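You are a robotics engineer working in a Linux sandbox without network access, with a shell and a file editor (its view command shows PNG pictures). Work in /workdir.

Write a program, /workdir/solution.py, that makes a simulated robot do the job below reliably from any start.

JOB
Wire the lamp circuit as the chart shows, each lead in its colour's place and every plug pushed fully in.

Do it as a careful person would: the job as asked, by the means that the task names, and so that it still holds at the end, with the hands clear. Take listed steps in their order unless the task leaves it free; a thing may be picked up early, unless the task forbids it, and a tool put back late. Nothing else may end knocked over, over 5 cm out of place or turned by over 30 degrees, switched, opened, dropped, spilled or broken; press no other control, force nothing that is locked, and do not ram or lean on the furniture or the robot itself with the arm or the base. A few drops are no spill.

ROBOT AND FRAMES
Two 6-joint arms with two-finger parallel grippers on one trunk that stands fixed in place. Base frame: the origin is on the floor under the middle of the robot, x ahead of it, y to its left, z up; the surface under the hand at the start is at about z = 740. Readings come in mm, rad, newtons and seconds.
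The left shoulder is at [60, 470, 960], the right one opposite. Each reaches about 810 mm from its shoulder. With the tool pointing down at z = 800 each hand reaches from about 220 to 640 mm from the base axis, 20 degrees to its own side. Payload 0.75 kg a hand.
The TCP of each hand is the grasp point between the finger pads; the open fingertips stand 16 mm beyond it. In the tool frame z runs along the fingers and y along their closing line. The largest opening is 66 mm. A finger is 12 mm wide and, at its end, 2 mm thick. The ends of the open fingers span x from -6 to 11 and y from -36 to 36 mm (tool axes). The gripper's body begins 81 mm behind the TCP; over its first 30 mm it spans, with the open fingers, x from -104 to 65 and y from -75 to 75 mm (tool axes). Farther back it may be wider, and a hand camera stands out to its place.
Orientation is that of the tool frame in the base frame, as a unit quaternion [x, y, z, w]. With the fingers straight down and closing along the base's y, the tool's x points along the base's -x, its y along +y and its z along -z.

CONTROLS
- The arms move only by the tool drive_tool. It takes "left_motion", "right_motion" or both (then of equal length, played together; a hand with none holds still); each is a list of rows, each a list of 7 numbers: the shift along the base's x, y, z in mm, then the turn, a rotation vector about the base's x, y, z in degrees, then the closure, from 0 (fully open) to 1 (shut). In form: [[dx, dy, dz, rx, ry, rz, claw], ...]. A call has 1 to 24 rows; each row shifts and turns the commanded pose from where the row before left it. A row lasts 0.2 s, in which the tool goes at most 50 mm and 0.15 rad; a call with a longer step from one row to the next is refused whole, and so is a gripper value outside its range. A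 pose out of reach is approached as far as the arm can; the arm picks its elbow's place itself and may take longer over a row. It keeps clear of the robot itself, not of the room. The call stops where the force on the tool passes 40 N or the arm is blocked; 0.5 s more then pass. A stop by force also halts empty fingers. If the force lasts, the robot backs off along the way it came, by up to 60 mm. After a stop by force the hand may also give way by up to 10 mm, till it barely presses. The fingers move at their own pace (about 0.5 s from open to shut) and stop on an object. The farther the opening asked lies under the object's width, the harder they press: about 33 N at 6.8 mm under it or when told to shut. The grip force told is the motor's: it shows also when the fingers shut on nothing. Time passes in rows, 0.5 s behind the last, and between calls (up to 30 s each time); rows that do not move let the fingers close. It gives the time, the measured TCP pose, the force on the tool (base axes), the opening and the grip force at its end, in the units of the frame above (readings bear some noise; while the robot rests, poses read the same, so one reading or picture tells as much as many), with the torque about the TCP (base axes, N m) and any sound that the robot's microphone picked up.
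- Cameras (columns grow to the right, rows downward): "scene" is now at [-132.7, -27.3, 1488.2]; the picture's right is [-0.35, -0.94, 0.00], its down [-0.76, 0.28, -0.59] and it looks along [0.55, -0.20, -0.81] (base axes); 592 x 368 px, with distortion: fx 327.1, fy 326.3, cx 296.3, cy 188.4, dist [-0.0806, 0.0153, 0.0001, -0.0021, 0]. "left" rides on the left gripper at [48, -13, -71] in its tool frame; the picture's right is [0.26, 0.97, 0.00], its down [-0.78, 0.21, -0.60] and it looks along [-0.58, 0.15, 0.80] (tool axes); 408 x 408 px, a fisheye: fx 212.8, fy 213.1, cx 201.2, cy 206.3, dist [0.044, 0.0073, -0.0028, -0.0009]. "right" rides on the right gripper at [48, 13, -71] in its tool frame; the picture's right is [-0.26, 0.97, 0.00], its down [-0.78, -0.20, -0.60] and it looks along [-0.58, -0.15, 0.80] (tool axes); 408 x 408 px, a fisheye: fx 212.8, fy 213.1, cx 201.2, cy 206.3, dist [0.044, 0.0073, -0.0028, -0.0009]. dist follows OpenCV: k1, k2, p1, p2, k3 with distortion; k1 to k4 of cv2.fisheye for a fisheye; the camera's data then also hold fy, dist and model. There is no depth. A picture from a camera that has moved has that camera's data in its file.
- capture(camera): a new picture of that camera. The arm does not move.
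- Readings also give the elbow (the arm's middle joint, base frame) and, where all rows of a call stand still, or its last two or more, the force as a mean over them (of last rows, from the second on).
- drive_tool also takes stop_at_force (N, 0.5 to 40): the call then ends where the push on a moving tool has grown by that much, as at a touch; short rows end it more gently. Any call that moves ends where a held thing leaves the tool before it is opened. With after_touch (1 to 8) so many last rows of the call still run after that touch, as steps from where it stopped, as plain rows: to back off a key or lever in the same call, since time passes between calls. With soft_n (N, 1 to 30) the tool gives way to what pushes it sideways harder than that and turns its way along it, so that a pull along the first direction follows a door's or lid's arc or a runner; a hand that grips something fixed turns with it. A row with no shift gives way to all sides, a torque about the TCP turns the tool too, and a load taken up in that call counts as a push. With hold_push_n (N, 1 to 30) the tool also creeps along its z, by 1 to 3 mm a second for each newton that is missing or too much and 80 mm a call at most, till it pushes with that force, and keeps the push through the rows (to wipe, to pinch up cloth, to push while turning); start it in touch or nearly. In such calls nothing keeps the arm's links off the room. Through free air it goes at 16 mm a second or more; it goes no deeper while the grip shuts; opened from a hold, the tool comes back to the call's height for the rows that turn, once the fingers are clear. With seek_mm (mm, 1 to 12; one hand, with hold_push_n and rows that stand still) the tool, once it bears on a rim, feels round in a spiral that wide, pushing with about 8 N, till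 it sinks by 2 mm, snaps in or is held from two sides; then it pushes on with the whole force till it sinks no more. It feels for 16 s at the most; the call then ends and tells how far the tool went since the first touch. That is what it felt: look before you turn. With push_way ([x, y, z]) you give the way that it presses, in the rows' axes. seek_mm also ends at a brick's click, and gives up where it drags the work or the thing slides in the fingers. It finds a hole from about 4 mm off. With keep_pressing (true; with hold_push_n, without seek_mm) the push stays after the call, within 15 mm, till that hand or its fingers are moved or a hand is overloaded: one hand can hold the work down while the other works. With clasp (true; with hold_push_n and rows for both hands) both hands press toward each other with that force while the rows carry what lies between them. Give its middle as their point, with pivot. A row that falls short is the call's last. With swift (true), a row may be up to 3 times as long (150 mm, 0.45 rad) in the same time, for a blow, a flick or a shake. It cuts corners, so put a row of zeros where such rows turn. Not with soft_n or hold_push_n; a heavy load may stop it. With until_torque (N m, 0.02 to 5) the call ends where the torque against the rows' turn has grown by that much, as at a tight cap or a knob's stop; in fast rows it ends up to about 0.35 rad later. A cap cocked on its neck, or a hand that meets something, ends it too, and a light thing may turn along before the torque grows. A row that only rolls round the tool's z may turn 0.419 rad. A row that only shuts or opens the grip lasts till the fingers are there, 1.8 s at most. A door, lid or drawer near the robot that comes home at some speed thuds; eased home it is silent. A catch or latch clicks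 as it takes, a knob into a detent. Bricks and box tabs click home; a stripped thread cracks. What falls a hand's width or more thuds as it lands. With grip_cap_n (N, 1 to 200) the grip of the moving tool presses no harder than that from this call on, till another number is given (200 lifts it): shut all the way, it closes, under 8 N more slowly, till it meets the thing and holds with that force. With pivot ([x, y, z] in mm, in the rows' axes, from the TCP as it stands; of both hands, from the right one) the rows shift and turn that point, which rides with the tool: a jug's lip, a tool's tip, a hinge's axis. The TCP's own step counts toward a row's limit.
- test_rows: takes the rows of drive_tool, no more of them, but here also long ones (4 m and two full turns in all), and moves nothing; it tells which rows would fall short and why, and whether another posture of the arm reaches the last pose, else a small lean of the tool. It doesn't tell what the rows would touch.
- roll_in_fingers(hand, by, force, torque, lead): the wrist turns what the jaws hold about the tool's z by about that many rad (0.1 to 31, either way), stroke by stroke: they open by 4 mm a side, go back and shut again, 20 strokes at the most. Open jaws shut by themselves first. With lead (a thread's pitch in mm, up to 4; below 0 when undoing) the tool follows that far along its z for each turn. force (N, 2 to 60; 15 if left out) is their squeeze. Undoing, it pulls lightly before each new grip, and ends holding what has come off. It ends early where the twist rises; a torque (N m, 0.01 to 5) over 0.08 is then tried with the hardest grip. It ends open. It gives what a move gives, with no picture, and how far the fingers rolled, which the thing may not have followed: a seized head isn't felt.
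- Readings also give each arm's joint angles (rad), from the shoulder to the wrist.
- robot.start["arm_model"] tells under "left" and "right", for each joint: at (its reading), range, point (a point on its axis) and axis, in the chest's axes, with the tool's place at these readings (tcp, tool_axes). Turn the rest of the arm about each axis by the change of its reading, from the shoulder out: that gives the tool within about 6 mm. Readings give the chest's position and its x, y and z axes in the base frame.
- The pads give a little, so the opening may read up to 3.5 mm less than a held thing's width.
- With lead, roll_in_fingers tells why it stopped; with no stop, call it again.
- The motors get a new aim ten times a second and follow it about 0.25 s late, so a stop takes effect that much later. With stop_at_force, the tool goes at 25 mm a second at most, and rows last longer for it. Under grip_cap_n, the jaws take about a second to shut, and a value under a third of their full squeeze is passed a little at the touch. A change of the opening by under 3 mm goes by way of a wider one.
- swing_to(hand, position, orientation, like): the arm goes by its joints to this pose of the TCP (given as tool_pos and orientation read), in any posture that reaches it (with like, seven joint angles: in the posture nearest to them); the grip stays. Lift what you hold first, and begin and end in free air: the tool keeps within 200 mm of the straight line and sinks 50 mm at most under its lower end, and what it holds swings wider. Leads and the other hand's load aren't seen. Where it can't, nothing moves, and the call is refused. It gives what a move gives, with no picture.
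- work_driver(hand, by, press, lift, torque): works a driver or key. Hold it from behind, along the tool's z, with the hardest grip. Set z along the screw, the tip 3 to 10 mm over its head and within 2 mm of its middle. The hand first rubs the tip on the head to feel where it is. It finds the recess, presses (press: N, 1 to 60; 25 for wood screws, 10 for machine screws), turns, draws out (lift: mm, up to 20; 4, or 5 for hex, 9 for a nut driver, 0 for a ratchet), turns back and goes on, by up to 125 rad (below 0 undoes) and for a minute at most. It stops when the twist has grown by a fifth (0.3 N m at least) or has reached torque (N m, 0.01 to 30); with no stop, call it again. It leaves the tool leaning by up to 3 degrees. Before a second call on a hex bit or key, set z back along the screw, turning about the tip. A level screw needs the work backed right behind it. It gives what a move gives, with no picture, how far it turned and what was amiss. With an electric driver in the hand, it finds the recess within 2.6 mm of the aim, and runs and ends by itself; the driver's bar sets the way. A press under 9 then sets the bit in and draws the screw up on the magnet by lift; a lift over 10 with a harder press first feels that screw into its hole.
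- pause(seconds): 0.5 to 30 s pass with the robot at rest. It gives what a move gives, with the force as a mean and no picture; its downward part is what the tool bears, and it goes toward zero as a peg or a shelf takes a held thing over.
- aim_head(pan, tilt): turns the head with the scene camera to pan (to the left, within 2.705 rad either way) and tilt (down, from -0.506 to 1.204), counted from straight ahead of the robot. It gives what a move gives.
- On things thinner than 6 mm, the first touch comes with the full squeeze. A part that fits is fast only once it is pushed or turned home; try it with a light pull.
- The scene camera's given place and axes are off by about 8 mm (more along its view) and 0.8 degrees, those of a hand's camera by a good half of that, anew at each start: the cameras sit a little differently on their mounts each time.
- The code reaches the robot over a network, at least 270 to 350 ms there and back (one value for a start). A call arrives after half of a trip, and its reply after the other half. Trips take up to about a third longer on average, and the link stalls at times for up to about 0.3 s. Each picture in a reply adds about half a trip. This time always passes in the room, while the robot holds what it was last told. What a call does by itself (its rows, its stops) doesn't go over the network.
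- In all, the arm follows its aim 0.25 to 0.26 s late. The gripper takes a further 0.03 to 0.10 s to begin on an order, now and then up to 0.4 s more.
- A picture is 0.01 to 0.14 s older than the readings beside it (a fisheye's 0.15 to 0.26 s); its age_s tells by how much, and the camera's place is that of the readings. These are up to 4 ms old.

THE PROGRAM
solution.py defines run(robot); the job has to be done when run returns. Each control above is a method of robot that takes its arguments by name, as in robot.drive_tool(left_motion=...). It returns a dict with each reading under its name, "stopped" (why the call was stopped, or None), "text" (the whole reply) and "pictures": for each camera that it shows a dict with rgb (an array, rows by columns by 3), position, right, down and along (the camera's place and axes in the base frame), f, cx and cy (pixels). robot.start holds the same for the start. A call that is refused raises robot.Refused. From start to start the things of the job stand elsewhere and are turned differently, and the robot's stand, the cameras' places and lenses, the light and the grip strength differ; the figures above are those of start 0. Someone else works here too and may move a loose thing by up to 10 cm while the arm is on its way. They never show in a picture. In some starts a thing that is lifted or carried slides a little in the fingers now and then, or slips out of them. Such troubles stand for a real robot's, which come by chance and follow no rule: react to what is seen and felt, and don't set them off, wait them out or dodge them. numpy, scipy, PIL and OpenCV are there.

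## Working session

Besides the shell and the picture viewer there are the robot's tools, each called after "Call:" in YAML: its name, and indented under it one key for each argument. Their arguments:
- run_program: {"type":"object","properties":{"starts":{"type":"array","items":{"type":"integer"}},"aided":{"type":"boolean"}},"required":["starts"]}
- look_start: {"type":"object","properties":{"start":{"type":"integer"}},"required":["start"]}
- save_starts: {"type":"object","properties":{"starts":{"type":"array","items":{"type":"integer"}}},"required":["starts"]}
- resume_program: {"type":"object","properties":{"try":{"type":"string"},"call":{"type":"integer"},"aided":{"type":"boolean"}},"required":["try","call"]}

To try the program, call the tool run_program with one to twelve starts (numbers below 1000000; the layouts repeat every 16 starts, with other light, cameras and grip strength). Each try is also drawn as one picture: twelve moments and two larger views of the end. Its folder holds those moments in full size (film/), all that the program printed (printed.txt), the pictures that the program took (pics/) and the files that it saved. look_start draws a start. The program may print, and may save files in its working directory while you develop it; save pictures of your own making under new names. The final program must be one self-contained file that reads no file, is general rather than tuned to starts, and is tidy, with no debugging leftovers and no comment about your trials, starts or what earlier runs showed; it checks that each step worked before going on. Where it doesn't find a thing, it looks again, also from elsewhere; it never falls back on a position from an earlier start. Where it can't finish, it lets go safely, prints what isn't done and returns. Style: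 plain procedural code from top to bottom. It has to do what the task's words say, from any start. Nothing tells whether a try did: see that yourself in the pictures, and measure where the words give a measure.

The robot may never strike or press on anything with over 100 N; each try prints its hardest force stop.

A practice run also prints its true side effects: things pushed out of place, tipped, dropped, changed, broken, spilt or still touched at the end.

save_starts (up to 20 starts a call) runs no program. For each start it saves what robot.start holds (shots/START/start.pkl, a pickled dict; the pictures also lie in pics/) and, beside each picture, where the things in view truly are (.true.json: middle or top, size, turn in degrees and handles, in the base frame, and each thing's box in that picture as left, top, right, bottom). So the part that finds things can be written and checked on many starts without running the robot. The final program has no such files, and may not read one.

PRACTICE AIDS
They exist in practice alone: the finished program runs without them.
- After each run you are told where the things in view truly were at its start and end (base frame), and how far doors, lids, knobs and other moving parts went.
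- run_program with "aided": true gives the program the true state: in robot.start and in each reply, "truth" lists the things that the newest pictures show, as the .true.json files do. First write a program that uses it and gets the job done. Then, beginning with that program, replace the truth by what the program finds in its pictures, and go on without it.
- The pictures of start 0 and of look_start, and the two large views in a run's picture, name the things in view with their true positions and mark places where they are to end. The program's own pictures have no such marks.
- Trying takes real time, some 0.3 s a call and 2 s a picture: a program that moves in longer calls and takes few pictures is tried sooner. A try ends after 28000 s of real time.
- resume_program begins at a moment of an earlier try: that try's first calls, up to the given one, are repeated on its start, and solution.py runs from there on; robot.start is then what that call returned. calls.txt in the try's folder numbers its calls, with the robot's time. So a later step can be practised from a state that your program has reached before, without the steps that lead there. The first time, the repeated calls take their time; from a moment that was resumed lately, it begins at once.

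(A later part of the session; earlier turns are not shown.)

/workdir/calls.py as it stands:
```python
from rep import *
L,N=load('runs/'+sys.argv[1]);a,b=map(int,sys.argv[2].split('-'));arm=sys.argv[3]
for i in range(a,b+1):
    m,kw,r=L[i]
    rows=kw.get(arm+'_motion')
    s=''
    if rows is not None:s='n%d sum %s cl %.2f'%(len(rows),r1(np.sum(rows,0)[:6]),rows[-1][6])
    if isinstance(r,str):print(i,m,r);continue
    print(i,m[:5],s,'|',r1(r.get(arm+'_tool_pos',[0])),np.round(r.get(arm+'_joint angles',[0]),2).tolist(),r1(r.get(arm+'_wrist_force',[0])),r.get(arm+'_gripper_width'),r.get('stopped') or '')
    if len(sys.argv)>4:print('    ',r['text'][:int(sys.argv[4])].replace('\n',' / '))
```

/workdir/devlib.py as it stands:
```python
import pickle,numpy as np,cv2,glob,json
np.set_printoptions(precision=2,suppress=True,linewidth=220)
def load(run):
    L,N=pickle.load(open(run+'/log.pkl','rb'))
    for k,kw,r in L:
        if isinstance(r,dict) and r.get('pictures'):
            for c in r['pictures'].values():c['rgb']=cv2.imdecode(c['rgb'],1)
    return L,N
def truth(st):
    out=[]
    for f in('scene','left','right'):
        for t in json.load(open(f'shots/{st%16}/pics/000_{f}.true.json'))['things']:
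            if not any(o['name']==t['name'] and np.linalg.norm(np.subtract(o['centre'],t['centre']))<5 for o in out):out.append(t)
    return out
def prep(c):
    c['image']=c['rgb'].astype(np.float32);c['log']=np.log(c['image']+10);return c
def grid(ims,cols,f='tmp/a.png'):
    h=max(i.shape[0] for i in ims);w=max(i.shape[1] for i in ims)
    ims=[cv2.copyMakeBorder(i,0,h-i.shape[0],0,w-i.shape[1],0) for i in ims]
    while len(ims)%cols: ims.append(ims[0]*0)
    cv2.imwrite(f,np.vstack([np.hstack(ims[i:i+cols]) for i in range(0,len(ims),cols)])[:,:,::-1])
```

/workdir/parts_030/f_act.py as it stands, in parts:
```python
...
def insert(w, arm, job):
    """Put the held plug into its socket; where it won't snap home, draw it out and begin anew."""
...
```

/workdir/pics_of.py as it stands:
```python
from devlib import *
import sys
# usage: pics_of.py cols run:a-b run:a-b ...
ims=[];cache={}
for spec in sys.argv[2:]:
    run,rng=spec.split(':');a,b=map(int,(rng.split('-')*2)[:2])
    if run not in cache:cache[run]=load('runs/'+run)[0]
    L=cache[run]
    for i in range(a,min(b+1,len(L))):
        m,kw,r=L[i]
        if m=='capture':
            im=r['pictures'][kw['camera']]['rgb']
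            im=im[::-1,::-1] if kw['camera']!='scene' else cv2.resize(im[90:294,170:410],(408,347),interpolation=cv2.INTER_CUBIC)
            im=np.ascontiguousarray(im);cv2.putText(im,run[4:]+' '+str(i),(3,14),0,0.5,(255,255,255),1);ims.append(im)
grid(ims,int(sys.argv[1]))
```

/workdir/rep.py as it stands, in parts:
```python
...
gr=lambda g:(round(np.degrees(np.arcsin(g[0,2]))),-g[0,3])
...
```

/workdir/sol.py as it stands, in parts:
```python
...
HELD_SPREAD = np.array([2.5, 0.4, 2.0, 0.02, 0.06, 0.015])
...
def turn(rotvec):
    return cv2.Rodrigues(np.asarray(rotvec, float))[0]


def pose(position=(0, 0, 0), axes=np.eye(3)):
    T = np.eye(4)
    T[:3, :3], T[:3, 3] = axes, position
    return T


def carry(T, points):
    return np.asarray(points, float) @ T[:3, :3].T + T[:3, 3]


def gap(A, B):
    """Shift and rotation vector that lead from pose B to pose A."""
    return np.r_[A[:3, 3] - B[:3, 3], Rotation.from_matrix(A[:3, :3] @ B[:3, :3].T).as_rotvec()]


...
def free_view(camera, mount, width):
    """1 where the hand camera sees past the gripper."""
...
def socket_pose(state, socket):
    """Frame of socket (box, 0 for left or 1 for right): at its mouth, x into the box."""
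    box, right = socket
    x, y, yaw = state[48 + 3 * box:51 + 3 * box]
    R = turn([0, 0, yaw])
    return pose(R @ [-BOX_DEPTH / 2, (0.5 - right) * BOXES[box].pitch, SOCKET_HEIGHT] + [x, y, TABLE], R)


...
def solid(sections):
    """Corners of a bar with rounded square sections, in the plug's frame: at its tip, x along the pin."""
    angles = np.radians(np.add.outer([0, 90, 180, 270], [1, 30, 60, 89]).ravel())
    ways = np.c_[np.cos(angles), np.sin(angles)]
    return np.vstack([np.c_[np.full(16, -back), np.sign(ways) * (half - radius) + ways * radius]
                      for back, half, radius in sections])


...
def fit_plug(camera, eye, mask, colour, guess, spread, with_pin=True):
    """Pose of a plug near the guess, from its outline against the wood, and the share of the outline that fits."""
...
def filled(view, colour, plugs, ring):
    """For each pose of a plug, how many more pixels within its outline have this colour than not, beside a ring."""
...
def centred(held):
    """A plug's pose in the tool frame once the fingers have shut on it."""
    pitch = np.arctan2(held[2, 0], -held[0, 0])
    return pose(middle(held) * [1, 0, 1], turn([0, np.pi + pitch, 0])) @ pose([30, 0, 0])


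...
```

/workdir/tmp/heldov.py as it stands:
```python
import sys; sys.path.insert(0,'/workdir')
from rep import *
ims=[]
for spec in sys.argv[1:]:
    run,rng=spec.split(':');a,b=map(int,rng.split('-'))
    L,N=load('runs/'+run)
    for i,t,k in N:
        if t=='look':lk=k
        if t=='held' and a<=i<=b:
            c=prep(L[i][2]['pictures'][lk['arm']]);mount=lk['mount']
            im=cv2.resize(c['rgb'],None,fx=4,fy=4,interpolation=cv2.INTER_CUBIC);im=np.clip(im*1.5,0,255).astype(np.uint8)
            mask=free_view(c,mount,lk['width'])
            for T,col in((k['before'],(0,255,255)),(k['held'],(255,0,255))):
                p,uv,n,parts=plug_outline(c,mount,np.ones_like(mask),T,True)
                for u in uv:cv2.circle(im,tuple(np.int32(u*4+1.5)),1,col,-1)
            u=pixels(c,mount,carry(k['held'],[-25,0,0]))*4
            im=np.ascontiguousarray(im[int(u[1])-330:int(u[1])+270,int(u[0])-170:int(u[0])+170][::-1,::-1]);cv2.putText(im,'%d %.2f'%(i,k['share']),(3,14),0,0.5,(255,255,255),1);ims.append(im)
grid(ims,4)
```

```bash
cd /workdir; python3 rep.py 030_start212 2 | head -16 | cut -c1-150; python3 rep.py 030_start230 2 | head -18| cut -c1-150; python3 calls.py 030_start212 110-116 right | cut -c1-200; python3 calls.py 030_start230 142-148 right | cut -c1-200
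```

```text
== 2 105 blue (2, 1) False [348.0, -69.0, 746.0, 20.0]
 aim right ((20, np.float64(36.0)), None)
  look 107 [(2, 0)] [482.8, -126.9] 
 hover [348.9, -69.8, 744.1, 15.0] [0.0, 0.0, 0.0, 0.0]
 way right (20, np.float64(36.0)) None
 down [-4.3, 1.5, -1.2] [-0.4, 0.9, 5.1] [-2.8, -5.7, 1.6]
 down [-0.9, 1.8, 0.5] [-0.4, 0.9, 5.1] [-3.2, -5.0, 2.3]
  look 110 [(2, 0)] [482.8, -126.8] 
 fit 0.96 [349.1, -69.9, 744.2, 15.0] [0.012000000104308128, 0.004999999888241291, 0.004000000189989805, 0.0010000000474974513]
 down [0.2, 0.8, -1.0] [-0.5, 0.9, 5.1] [-4.3, -5.1, 1.8]
 down [0.6, 0.4, 1.0] [-0.5, 0.9, 5.1] [-5.9, -7.1, 6.0]
 down [0.9, 0.6, 1.0] [0.0, 0.0, 0.0] [-7.2, -9.9, 10.8]
  dropped 114 {'arm': 'right', 'stopped': 'stopped in row 1 (right hand): the force on the tool passed its limit at 40 N (the readings are from after 
 shut 11.1 [-29.1, 0.0, 22.4]
  look 117 [(2, 1)] [482.9, -126.8] 
 held 0.56 [0.9, -0.7, -2.9] [-0.1, -0.7, -0.0]
== 2 136 blue (2, 1) False [466.5, -133.4, 746.0, -30.0]
 aim right ((25, np.float64(35.0)), None)
  look 138 [(2, 0), (3, 0)] [534.8, -117.8] 
 hover [469.5, -134.0, 743.2, -27.2] [0.0, 0.0, 0.0, 0.0]
 way right (25, np.float64(35.0)) None
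 down [0.2, -0.3, -0.4] [-0.3, -0.2, -2.2] [-4.7, -6.0, 1.2]
 down [-0.0, 0.2, 1.9] [-0.0, -0.4, -2.2] [-2.8, -3.5, 3.0]
  look 141 [(3, 0)] [534.7, -117.8] 
 fit 0.95 [469.8, -134.7, 743.5, -27.1] [0.004000000189989805, 0.0010000000474974513, 0.004000000189989805, 0.0]
 down [-0.2, 0.6, 2.1] [0.1, -0.4, -2.3] [-1.3, -1.2, 1.6]
 down [0.6, 0.4, 1.2] [0.2, -0.6, -2.3] [-1.7, -1.1, 2.8]
 down [0.6, 0.5, 1.1] [0.0, 0.0, 0.0] [-3.6, -2.6, 5.8]
 down [0.6, 0.6, 1.1] [0.0, 0.0, 0.0] [-6.9, -3.8, 11.2]
  dropped 146 {'arm': 'right', 'stopped': 'stopped in row 1 (right hand): the force on the tool passed its limit at 40 N (the readings are from after 
 shut 10.8 [-25.8, 0.0, 25.4]
  look 149 [] [534.7, -117.8] 
 held 0.40 [-0.2, -1.6, -0.6] [0.2, -1.2, -2.3]
  retaken 149 {'off': [0.87, -1.9, 4.96, -0.18, -20.09, -2.11], 'share': 0.63}
110 captu  | [0] [0] [0] None 
111 drive n1 sum [2.9, -0.4, -9.2, 0.0, 0.0, 0.0] cl 0.62 | [344.8, -64.8, 763.8] [1.04, 0.64, 0.0, 1.71, -0.42, 0.54, 0.97] [-4.3, -5.1, 1.8] 25.4 
112 drive n1 sum [1.5, -0.0, -6.4, 0.0, 0.0, 0.0] cl 0.62 | [346.6, -64.7, 758.8] [1.04, 0.66, 0.0, 1.71, -0.43, 0.53, 0.98] [-5.9, -7.1, 6.0] 25.3 
113 drive n1 sum [0.0, 0.0, -2.5, 0.0, 0.0, 0.0] cl 0.62 | [346.8, -64.4, 758.8] [1.04, 0.66, 0.0, 1.71, -0.43, 0.53, 0.98] [-7.2, -9.9, 10.8] 25.1 
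114 drive n4 sum [0, 0, 0, 0, 0, 0] cl 1.00 | [347.9, -64.0, 759.0] [1.04, 0.66, 0.0, 1.71, -0.42, 0.53, 0.97] [-1.0, -2.3, 3.1] 11.3 stopped in row 1 (right hand): the force on the tool passed its li
115 drive n4 sum [0, 0, 0, 0, 0, 0] cl 1.00 | [348.4, -64.5, 759.5] [1.04, 0.66, 0.0, 1.7, -0.43, 0.53, 0.98] [-0.2, -2.4, 1.1] 11.1 
116 drive n9 sum [35.6, -45.4, 51.6, 0.1, -0.3, -19.1] cl 1.00 | [384.4, -106.2, 817.4] [0.96, 0.53, 0.0, 1.7, -0.44, 0.72, 1.2] [-1.0, 0.7, 2.5] 11.1 
142 drive n1 sum [2.2, -2.1, -9.9, 0.0, 0.0, 0.0] cl 0.62 | [465.2, -129.9, 768.9] [0.88, 0.83, 0.0, 1.37, -0.61, 0.96, 1.68] [-1.3, -1.2, 1.6] 24.7 
143 drive n1 sum [1.5, -1.5, -8.2, 0.0, 0.0, 0.0] cl 0.62 | [467.0, -131.0, 761.0] [0.87, 0.84, 0.0, 1.37, -0.62, 0.94, 1.68] [-1.7, -1.1, 2.8] 24.7 
144 drive n1 sum [0.1, -0.2, -2.5, 0.0, 0.0, 0.0] cl 0.62 | [467.1, -130.9, 760.9] [0.87, 0.84, 0.0, 1.37, -0.62, 0.94, 1.68] [-3.6, -2.6, 5.8] 25.1 
145 drive n1 sum [0.1, -0.2, -2.5, 0.0, 0.0, 0.0] cl 0.62 | [467.2, -130.8, 760.9] [0.87, 0.84, 0.0, 1.37, -0.62, 0.94, 1.69] [-6.9, -3.8, 11.2] 25.2 
146 drive n4 sum [0, 0, 0, 0, 0, 0] cl 1.00 | [466.7, -132.4, 761.2] [0.87, 0.84, 0.0, 1.37, -0.62, 0.95, 1.69] [-2.5, -3.4, 0.2] 24.9 stopped in row 1 (right hand): the force on the tool passed its l
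147 drive n4 sum [0, 0, 0, 0, 0, 0] cl 1.00 | [466.7, -132.8, 761.3] [0.87, 0.84, 0.0, 1.36, -0.62, 0.95, 1.69] [-2.5, -2.8, 1.5] 10.8 
148 drive n13 sum [-31.2, 30.3, 50.1, -1.1, 0.7, 29.4] cl 1.00 | [439.1, -100.7, 816.9] [0.91, 0.63, 0.0, 1.56, -0.58, 0.75, 1.23] [0.9, -1.0, 2.0] 10.9 
```

```bash
cd /workdir; cat > tmp/shutstat.py <<'E'
import sys; sys.path.insert(0,'/workdir')
from rep import *
import os
rows=[]
for run in sorted(os.listdir('runs')):
    if run[:3] not in sys.argv[1:]: continue
    try:L,N=pickle.load(open('runs/'+run+'/log.pkl','rb'))
    except Exception: continue
    downs=[];stop=False
    for j,(i,t,k) in enumerate(N):
        if t=='way':downs=[];stop=False;arm=k['arm'];g=gr(k['grip'])
        if t=='down':downs.append(k)
        if t=='fit':free=downs[-1]['f'];n0=len(downs)
        if t=='dropped' and k['stopped'] and 'limit' in k['stopped']:stop=True
        if t=='shut':
            f=[d['f'][2]-free[2] for d in downs[n0:]]
            eased=len(f)>2 and f[-2]>10
            r=L[i][2];after=np.array(r[arm+'_wrist_force'])
            nxt=[(tt,kk) for _,tt,kk in N[j+1:j+60]]
            res=next((kk['result'] for tt,kk in [(tt,kk) for _,tt,kk in N[j+1:]] if tt=='result'),None)
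            tip=any(tt=='retaken' for tt,kk in nxt[:next((a for a,(tt,kk) in enumerate(nxt) if tt in('result','poke')),60)])
            rows.append((run,i,g,f[-1],eased,stop,after[2]-free[2],np.linalg.norm(after),downs[-1]['e'][2],res,tip))
for lo,hi in ((-9,2),(2,4),(4,5),(5,6),(6,7),(7,8),(8,9),(9,10),(10,30)):
    for e in (False,True):
        s=[r for r in rows if lo<=r[3]<hi and r[4]==e]
        if s:print(lo,hi,'eased' if e else '',len(s),'stops',sum(r[5] for r in s),'after %.1f max %.1f'%(np.mean([r[6] for r in s]),max(r[7] for r in s)),'z %.1f'%np.mean([r[8] for r in s]),'retaken',sum(r[10] for r in s),'missed',sum(r[9]=='missed' for r in s))
for r in rows:
    if r[5]:print(r[:4])
E
python3 tmp/shutstat.py 025 026 027 029 030
```

```text
-9 2  1 stops 0 after -5.6 max 25.2 z 1.4 retaken 0 missed 0
-9 2 eased 1 stops 0 after 0.2 max 7.4 z 1.0 retaken 0 missed 0
2 4  44 stops 0 after 2.2 max 14.7 z 1.4 retaken 3 missed 1
2 4 eased 3 stops 0 after -0.7 max 5.7 z 0.6 retaken 0 missed 0
4 5  90 stops 0 after 3.1 max 16.1 z 1.2 retaken 3 missed 2
4 5 eased 4 stops 0 after 0.6 max 5.6 z 1.0 retaken 0 missed 0
5 6  94 stops 0 after 4.2 max 15.7 z 1.3 retaken 3 missed 0
5 6 eased 3 stops 0 after 2.0 max 7.2 z 1.7 retaken 0 missed 0
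6 7  76 stops 0 after 4.9 max 14.3 z 1.1 retaken 1 missed 3
6 7 eased 8 stops 0 after 2.5 max 12.9 z 1.0 retaken 1 missed 1
7 8  74 stops 0 after 5.8 max 17.9 z 1.2 retaken 1 missed 2
7 8 eased 12 stops 0 after 3.5 max 12.3 z 1.0 retaken 1 missed 1
8 9  49 stops 2 after 5.8 max 15.8 z 1.2 retaken 6 missed 4
8 9 eased 13 stops 0 after 3.5 max 10.3 z 1.3 retaken 2 missed 2
9 10  47 stops 0 after 8.0 max 18.8 z 1.0 retaken 0 missed 0
9 10 eased 10 stops 0 after 4.9 max 13.7 z 1.0 retaken 0 missed 0
10 30  21 stops 2 after 8.9 max 24.9 z 0.9 retaken 1 missed 0
10 30 eased 17 stops 0 after 6.2 max 17.4 z 1.4 retaken 0 missed 0
('025_start153', 43, (10, np.float64(42.0)), np.float64(15.400000000000002))
('025_start153', 165, (20, np.float64(36.0)), np.float64(21.5))
('030_start212', 115, (20, np.float64(36.0)), np.float64(8.5))
('030_start230', 147, (25, np.float64(35.0)), np.float64(8.2))
```

```bash
cd /workdir; python3 pics_of.py 4 030_start215:100 030_start215:147-152 030_start215:286 030_start215:495 030_start231:166-172 030_start231:351;  python3 rep.py 030_start231 4 5 10 11 13 15| grep -E "^==|way|hover|result|shut|fit" | cut -c1-100; python3 rep.py 030_start215 4 | grep -E "^==|way|hover|result|shut|fit|poke|retak|late" | cut -c1-100
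```

```text
== 4 166 blue (3, 0) False [294.0, -307.3, 746.0, -20.0]
 hover [297.8, -314.0, 745.3, -20.6] [0.008999999612569809, 0.017000000923871994, 0.0, 0.0]
 way right (15, np.float64(38.0)) None
 fit 0.76 [297.1, -313.8, 745.4, -20.5] [0.028999999165534973, 0.039000000804662704, 0.0080000003799
  result 173 {'result': 'no grip'}
== 5 176 blue (3, 0) False [294.0, -307.3, 746.0, -20.0]
 hover [297.8, -314.4, 745.4, -20.6] [0.004999999888241291, 0.009999999776482582, 0.0, 0.0]
 hover [296.9, -313.5, 745.8, -20.3] [0.009999999776482582, 0.01600000075995922, 0.00100000004749745
 hover [297.0, -313.9, 745.7, -20.7] [0.012000000104308128, 0.024000000208616257, 0.0, 0.0]
 way right (10, np.float64(42.0)) None
 fit 0.80 [297.0, -313.8, 745.8, -20.4] [0.028999999165534973, 0.035999998450279236, 0.0040000001899
  result 187 {'result': 'no grip'}
== 10 351 blue (3, 0) True [306.0, -298.4, 746.0, -30.0]
 hover [305.7, -303.8, 746.1, -30.4] [0.06199999898672104, 0.020999999716877937, 0.0430000014603138,
 hover [306.4, -303.9, 745.7, -29.9] [0.03099999949336052, 0.01600000075995922, 0.009999999776482582
 way right (5, np.float64(66.0)) [362.4, -263.9, 746.0, 0.0]
 fit 0.68 [306.3, -304.0, 746.1, -30.3] [0.039000000804662704, 0.01899999938905239, 0.02999999932944
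 shut 1.4 [-65.0, 0.0, 17.8]
  result 364 {'result': 'no grip'}
== 11 367 blue (3, 0) False [312.0, -304.4, 746.0, -30.0]
 hover [312.5, -309.1, 746.1, -26.4] [0.03700000047683716, 0.013000000268220901, 0.06199999898672104
 way right (20, np.float64(26.0)) [368.5, -261.1, 746.0, 0.0]
 fit 0.81 [310.9, -308.5, 747.0, -26.6] [0.04600000008940697, 0.035999998450279236, 0.07400000095367
 shut 12.5 [-21.0, 0.0, 21.4]
  result 381 {'result': 'moved'}
== 13 401 blue (3, 0) False [322.5, -290.9, 746.0, -20.0]
 hover [321.8, -293.8, 746.7, -14.4] [0.05000000074505806, 0.061000000685453415, 0.09700000286102295
 hover [322.2, -293.7, 746.3, -14.3] [0.06800000369548798, 0.07000000029802322, 0.10499999672174454,
 way right (32, np.float64(36.0)) [362.2, -261.7, 746.0, 0.0]
 fit 0.83 [322.6, -293.7, 747.0, -14.7] [0.07500000298023224, 0.07800000160932541, 0.085000000894069
 shut 12.5 [-24.2, 0.0, 30.6]
  result 418 {'result': 'moved'}
== 15 458 blue (3, 0) True [360.0, -297.4, 746.0, -10.0]
 hover [361.8, -300.9, 743.1, -8.0] [0.0010000000474974513, 0.0, 0.010999999940395355, 0.01999999955
 way right (5, np.float64(36.0)) [369.8, -260.9, 746.0, 0.0]
 fit 0.79 [362.5, -300.8, 743.0, -7.4] [0.061000000685453415, 0.020999999716877937, 0.08799999952316
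 shut 10.9 [-35.5, 0.0, 13.2]
  result 472 {'result': 'moved'}
== 4 149 blue (3, 0) False [295.5, -308.6, 746.0, -20.0]
 hover [298.6, -313.0, 744.5, -22.4] [0.004000000189989805, 0.009999999776482582, 0.0, 0.0]
 way right (20, np.float64(36.0)) None
 fit 0.76 [297.2, -312.1, 745.3, -22.2] [0.017999999225139618, 0.023000000044703484, 0.0020000000949
 shut 10.9 [-33.1, 0.0, 21.6]
  retaken 171 {'off': [5.78, 0.36, 8.69, 0.05, -11.37, 0.96], 'share': 0.6}
  poke 173 {'at': [-0.41, 3.4], 'went_in': np.False_}
  late 196 {'nearer': 1.22}
  poke 196 {'at': [-0.66, -1.54], 'went_in': False}
  late 217 {'nearer': 1.25}
  poke 217 {'at': [-0.42, 0.0], 'went_in': False}
  late 237 {'nearer': 1.73}
  poke 237 {'at': [0.44, -0.46], 'went_in': False}
  late 258 {'nearer': 1.94}
  poke 258 {'at': [0.11, 0.2], 'went_in': False}
  late 277 {'nearer': 1.84}
  poke 277 {'at': [-0.69, -2.6], 'went_in': False}
  result 283 {'result': 'missed'}
```

View /workdir/tmp/a.png

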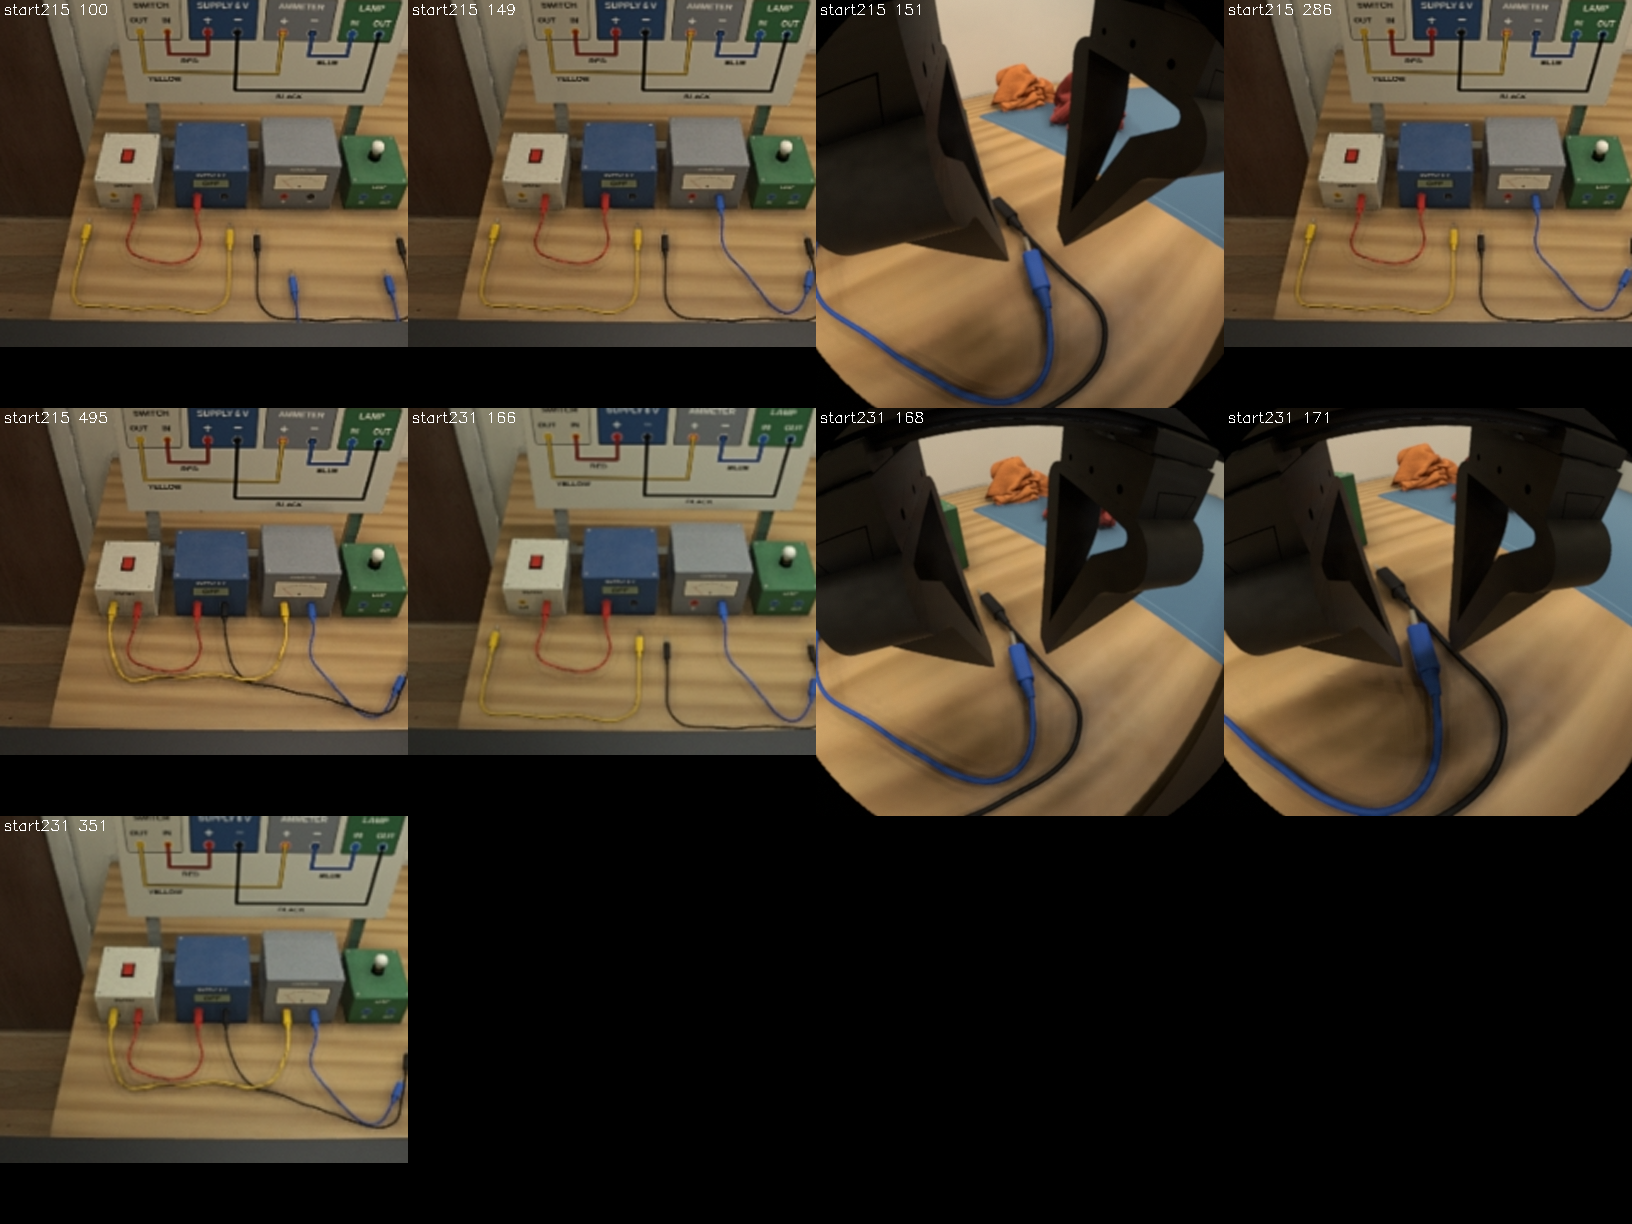

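```bash
cd /workdir; python3 tmp/heldov.py 030_start215:160-190; python3 - <<'E'
import cv2
im=cv2.imread('/workdir/tmp/a.png');cv2.imwrite('/workdir/tmp/a.png',cv2.resize(im,None,fx=0.75,fy=0.75,interpolation=cv2.INTER_AREA))
E
python3 rep.py 030_start215 4 | grep -E "held|retak|stage|poke" | cut -c1-100 | head -18
```

```text
 held 0.63 [4.7, -0.8, -3.5] [-0.1, 3.0, -0.8]
  stage 160 {'askew': 3.32, 'step': 12.0, 'seen': False}
 held 0.60 [0.2, 0.1, 1.6] [0.0, -1.4, 0.0]
  stage 162 {'askew': 1.43, 'step': 12.0, 'seen': True}
 held 0.42 [-0.4, -0.6, 0.5] [0.2, 0.1, -0.6]
 held 0.37 [-1.6, -0.3, 1.0] [0.4, 0.2, -0.1]
 held 0.47 [-1.8, -0.4, 1.5] [0.3, -0.3, -0.3]
 held 0.33 [-1.4, -0.2, 1.8] [0.3, -1.4, -0.1]
  retaken 171 {'off': [5.78, 0.36, 8.69, 0.05, -11.37, 0.96], 'share': 0.6}
  poke 173 {'at': [-0.41, 3.4], 'went_in': np.False_}
 held 0.71 [-1.4, 0.8, -6.6] [-0.2, 5.9, 0.9]
  stage 176 {'askew': 5.88, 'step': 6.0, 'seen': False}
 held 0.67 [0.4, -0.1, 0.5] [0.0, -0.5, -0.1]
  stage 178 {'askew': 0.5, 'step': 6.0, 'seen': False}
 held 0.65 [-0.1, -0.0, 0.1] [-0.0, -0.2, -0.0]
  stage 180 {'askew': 0.3, 'step': 6.0, 'seen': False}
 held 0.67 [-0.5, -0.1, -0.1] [0.0, -0.1, -0.0]
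 held 0.75 [-0.7, -0.1, 0.7] [-0.0, -0.9, -0.1]
```

View /workdir/tmp/a.png

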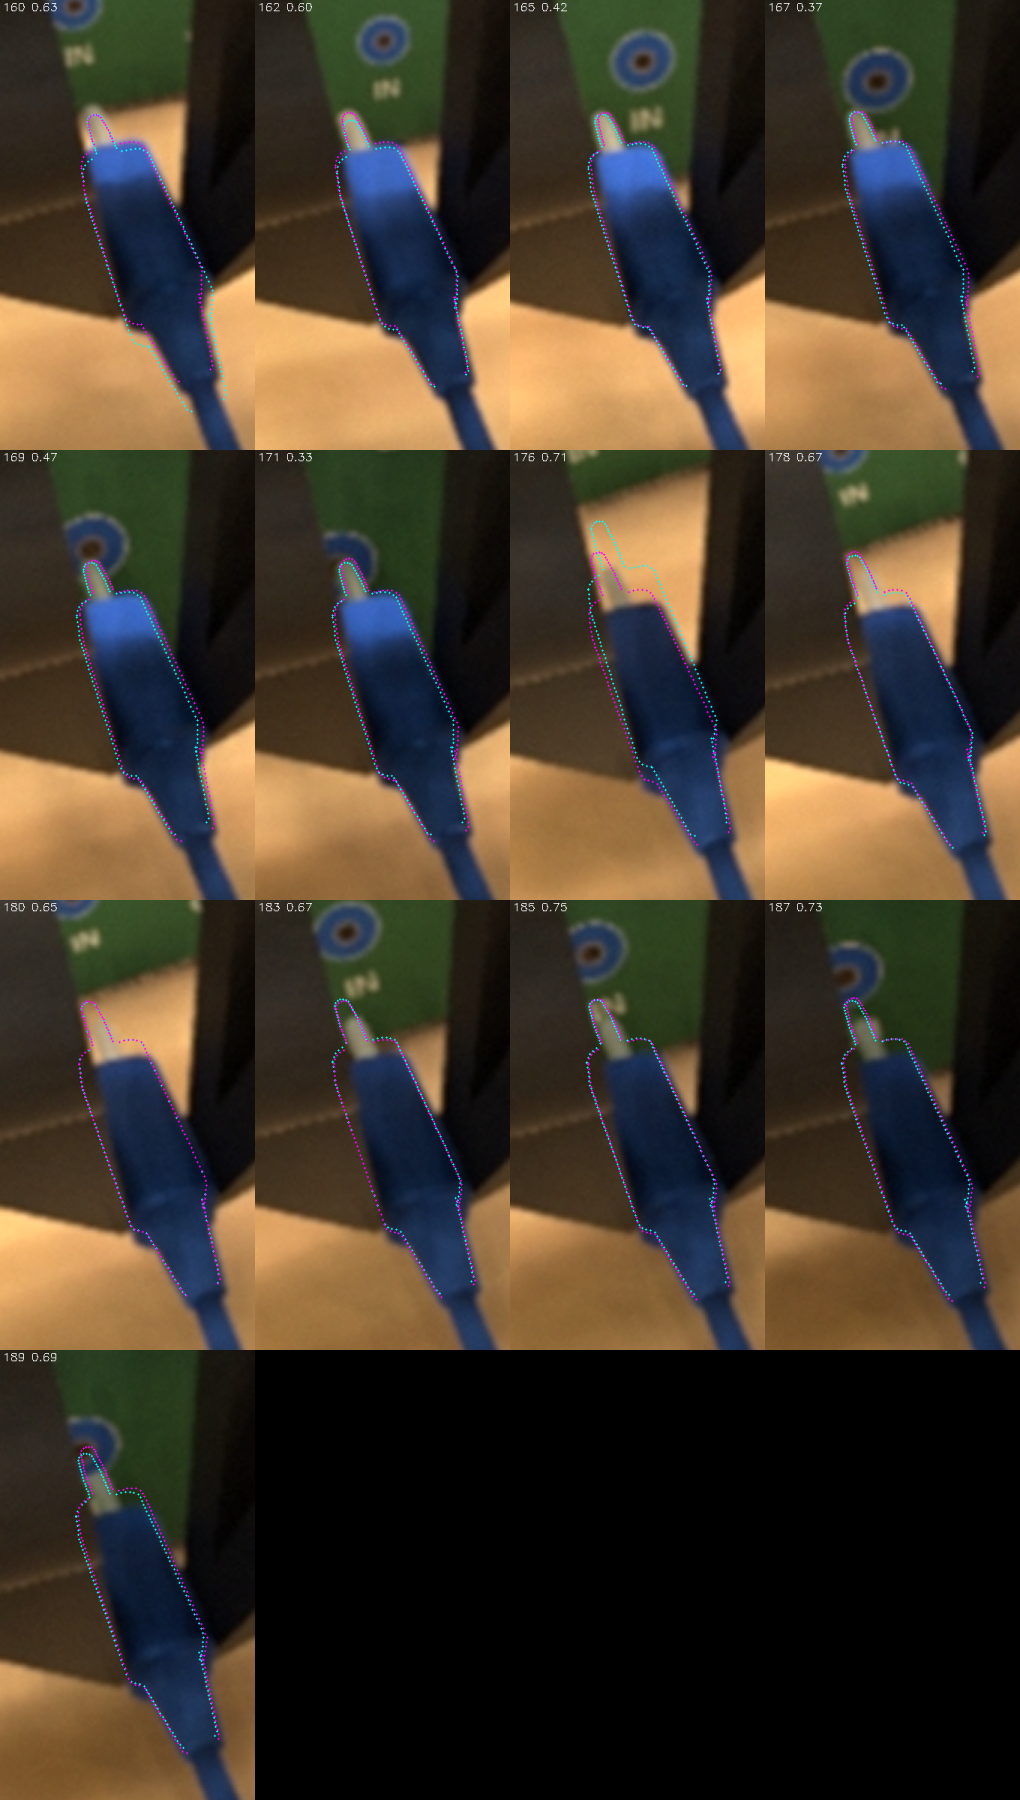

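```bash
cd /workdir; cat > tmp/rival6.py <<'E'
import sys; sys.path.insert(0,'/workdir')
from rep import *
import sol,os,time
from multiprocessing import Pool
def one(run):
    out=[]
    try:L,N=load('runs/'+run)
    except Exception: return out
    taken=None;was=False
    for j,(i,t,k) in enumerate(N):
        if t=="look":lk=k
        if t=="plan":sock=k["socket"]
        if t=='shut':taken=k['held'];was=False;cnt=0
        if t=='regrip':taken=None
        if t=='held':
            ret=N[j+1][2] if N[j+1][1]=='retaken' else None
            if taken is not None and (k['share']<0.42 or ret or was and cnt<6):
                cnt+=was
                c=prep(L[i][2]['pictures'][lk['arm']]);mount=lk['mount']
                view=SimpleNamespace(camera=c,mask=free_view(c,mount,lk['width']),eye=lk['tool']@mount)
                guesses=[taken,centred(k['held'])]+[taken@pose([s-34,0,0],turn([0,a,0]))@pose([34,0,0]) for s in (-6,0,6) for a in (0,-.25,-.5,-.75)]
                fits=[fit_plug(c,mount,view.mask,k['colour'],g,HELD_SPREAD) for g in guesses]
                ring=carry(socket_pose(lk['state'],sock),solid([(0,9,9)]))
                A=filled(view,k['colour'],[lk['tool']@f[0] for f in fits],ring)
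                out.append((run,i,k['colour'],bool(ret),np.array([[gap(np.linalg.inv(taken)@f[0],np.eye(4))[4]*57.3,f[1],a] for f,a in zip(fits,A)])))
            if ret is not None: was=True
    return out
if __name__=='__main__':
    runs=[r for r in sorted(os.listdir('runs')) if r[:3] in sys.argv[1:]]
    with Pool(2) as p: rows=sum(p.map(one,runs),[])
    pickle.dump(rows,open('tmp/rival6.pkl','wb'))
E
time python3 tmp/rival6.py 026 027 029 030; python3 - <<'E'
import pickle,numpy as np,itertools
rows=pickle.load(open('/workdir/tmp/rival6.pkl','rb'))
f=lambda r:'a%.0f s%.2f A%.0f'%tuple(r)
for run,g in itertools.groupby(rows,key=lambda r:r[0]+r[2]):
    g=list(g)
    if not any(r[3] for r in g):continue
    print(run,' | '.join('%d%s %.0f/%.0f/%.0f(%+.0f%%)'%(r[1],'*'*r[3],r[4][0,0],r[4][np.argmax(r[4][:,2]*(1+.4*r[4][:,1])),0],r[4][np.argmax(r[4][:,2]),0],100*(r[4][:,2].max()/r[4][0,2]-1)) for r in g[:7]))
E
```

```text
026_start149blue 119* -7/-26/-12(+2%) | 121 -6/-24/-24(+3%)
026_start160black 231* -8/-9/-8(+0%) | 233 -8/-8/-8(+1%) | 243 -6/-8/-10(+1%) | 246 -6/-9/-10(+1%) | 248 -5/-8/-12(+2%) | 250 -6/-9/-9(+1%) | 252 -8/-10/-10(+1%)
026_start163yellow 216 -1/-16/-28(+21%) | 218* -7/-28/-28(+9%) | 220 -7/-19/-27(+10%) | 229 -8/-28/-28(+9%) | 231* -8/-17/-28(+8%)
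026_start169blue 264* -6/-7/-7(+0%) | 266 -7/-9/-9(+1%) | 268 -6/-7/-6(+0%)
027_start170red 222* -8/-9/-9(+1%) | 224 -8/-9/-9(+1%)
027_start172blue 144* -0/1/-0(+0%) | 146 -0/1/-0(+0%) | 148 -1/-1/1(+0%) | 150 -1/-1/-1(+0%) | 155 1/1/-1(+0%) | 157 2/1/1(+0%) | 160 -1/-1/-6(+1%)
027_start173yellow 312* -3/-29/-29(+36%)
027_start176black 247* -8/-10/-10(+1%) | 249 -6/-9/-9(+2%) | 252 -6/-8/-20(+1%) | 254 -6/-12/-12(+2%) | 256 -9/-10/-14(+1%) | 258 -8/-10/-10(+1%)
029_start194black 237* -8/-15/-15(+2%) | 239 -9/-22/-20(+2%) | 241 -10/-19/-18(+3%) | 244 -10/-20/-16(+2%) | 246 -7/-45/-45(+15%) | 248 -6/-45/-45(+18%) | 250 -7/-46/-46(+20%)
029_start194yellow 393* -8/-10/-9(+1%) | 395 -8/-16/-16(+1%)
029_start200red 42* -7/-14/-14(+2%) | 44 -8/-15/-15(+2%) | 47 -7/-14/-14(+3%) | 49 -6/-12/-12(+3%) | 51 -6/-16/-16(+3%) | 53 -7/-15/-15(+2%)
029_start201blue 437* -1/-30/-30(+16%) | 458* -7/-16/-16(+3%) | 460 -8/-13/-13(+2%) | 462 -8/-13/-13(+2%) | 465 -8/-14/-14(+2%) | 467 -7/-15/-21(+2%) | 504* -6/-22/-22(+12%)
030_start215blue 165 2/2/2(+0%) | 167 2/-3/2(+0%) | 171* 0/-11/1(+0%) | 176 3/-0/-0(+1%) | 178 2/-1/-1(+2%) | 180 2/-1/-1(+1%) | 183 1/1/-2(+1%)
030_start215black 458* -5/-0/-0(+62%) | 461 3/-1/-1(+3%) | 463 2/-11/-11(+4%) | 465 2/-12/-12(+4%) | 467 2/-12/-12(+1%) | 472 1/0/0(+28%) | 474 3/-1/-1(+4%)
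030_start215blue 558* 7/8/8(+1%) | 560 5/7/7(+1%) | 563 3/3/4(+2%) | 565* 3/3/7(+1%) | 567 2/4/3(+1%) | 569 2/2/3(+1%)
030_start230blue 149* -1/-20/-29(+23%)
030_start230black 292* -7/-9/-9(+0%) | 294 -7/-7/-21(+1%) | 297 -5/-12/-37(+4%) | 299 -5/-8/-36(+9%) | 301 -5/-14/-38(+8%) | 303 -5/-8/-40(+11%)
030_start230yellow 410 -4/-13/-13(+3%) | 412* -7/-8/-8(+2%) | 414 -8/-11/-10(+1%) | 416 -8/-14/-7(+1%)
030_start231yellow 237 1/0/3(+1%) | 240 1/0/-7(+1%) | 244 -2/-3/-10(+1%) | 246* -3/-10/-10(+2%) | 291* -1/-1/-1(+0%) | 293 -1/-3/-1(+1%) | 295 -1/-2/-11(+3%)
030_start233blue 137* -8/-9/-9(+1%) | 140 -8/-9/-9(+0%) | 142 -8/-9/-13(+1%) | 144 -8/-10/-10(+1%) | 146 -8/-9/-9(+0%)
real	2m34.140s
user	3m40.583s
sys	0m8.363s
```

```bash
cd /workdir; ls; cat build.sh; wc -l parts/*.py sol.py; diff -r parts parts_030 && echo same
```

```text
__pycache__
an1.py
an10.py
an11.py
an12.py
an13.py
an14.py
an15.py
an16.py
an17.py
an18.py
an19.py
an2.py
an20.py
an21.py
an22.py
an23.py
an24.py
an25.py
an26.py
an27.py
an28.py
an29.py
an3.py
an30.py
an31.py
an32.py
an33.py
an34.py
an35.py
an36.py
an37.py
an38.py
an39.py
an4.py
an40.py
an41.py
an42.py
an43.py
an44.py
an45.py
an46.py
an47.py
an48.py
an49.py
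an5.py
an50.py
an6.py
an7.py
an8.py
an9.py
box_moves.py
build.sh
calls.py
devlib.py
exp_head.py
fin.py
fing.py
fit0.py
held_pics.py
lib0.py
mont.py
parts
parts_014
parts_015
parts_016
parts_017
parts_020
parts_025
parts_026
parts_027
parts_029
parts_030
pics
pics_of.py
pokes.py
rep.py
res.py
runs
shots
sol.py
sol_020_dev.py
sol_025_dev.py
sol_026.py
sol_029.py
sol_030.py
solution.py
start0
t1.py
tmp
#!/bin/bash
cd /workdir
cat parts/a0_const.py parts/a_core.py parts/b_see.py parts/c_ring.py parts/d_plug.py parts/e_plan.py parts/f_act.py $(ls parts/g_*.py 2>/dev/null) > tmp/all.py
grep -v '# DEV$' tmp/all.py > sol.py
cat tmp/all.py parts/dev.py > solution.py
python3 -m py_compile solution.py sol.py
python3 tmp/undefined.py; python3 tmp/unused.py; awk "length>120" sol.py
    75 parts/a0_const.py
   161 parts/a_core.py
   190 parts/b_see.py
   132 parts/c_ring.py
   190 parts/d_plug.py
    27 parts/dev.py
   147 parts/e_plan.py
   643 parts/f_act.py
    11 parts/t_ctl.py
  1504 sol.py
  3080 total
same
```

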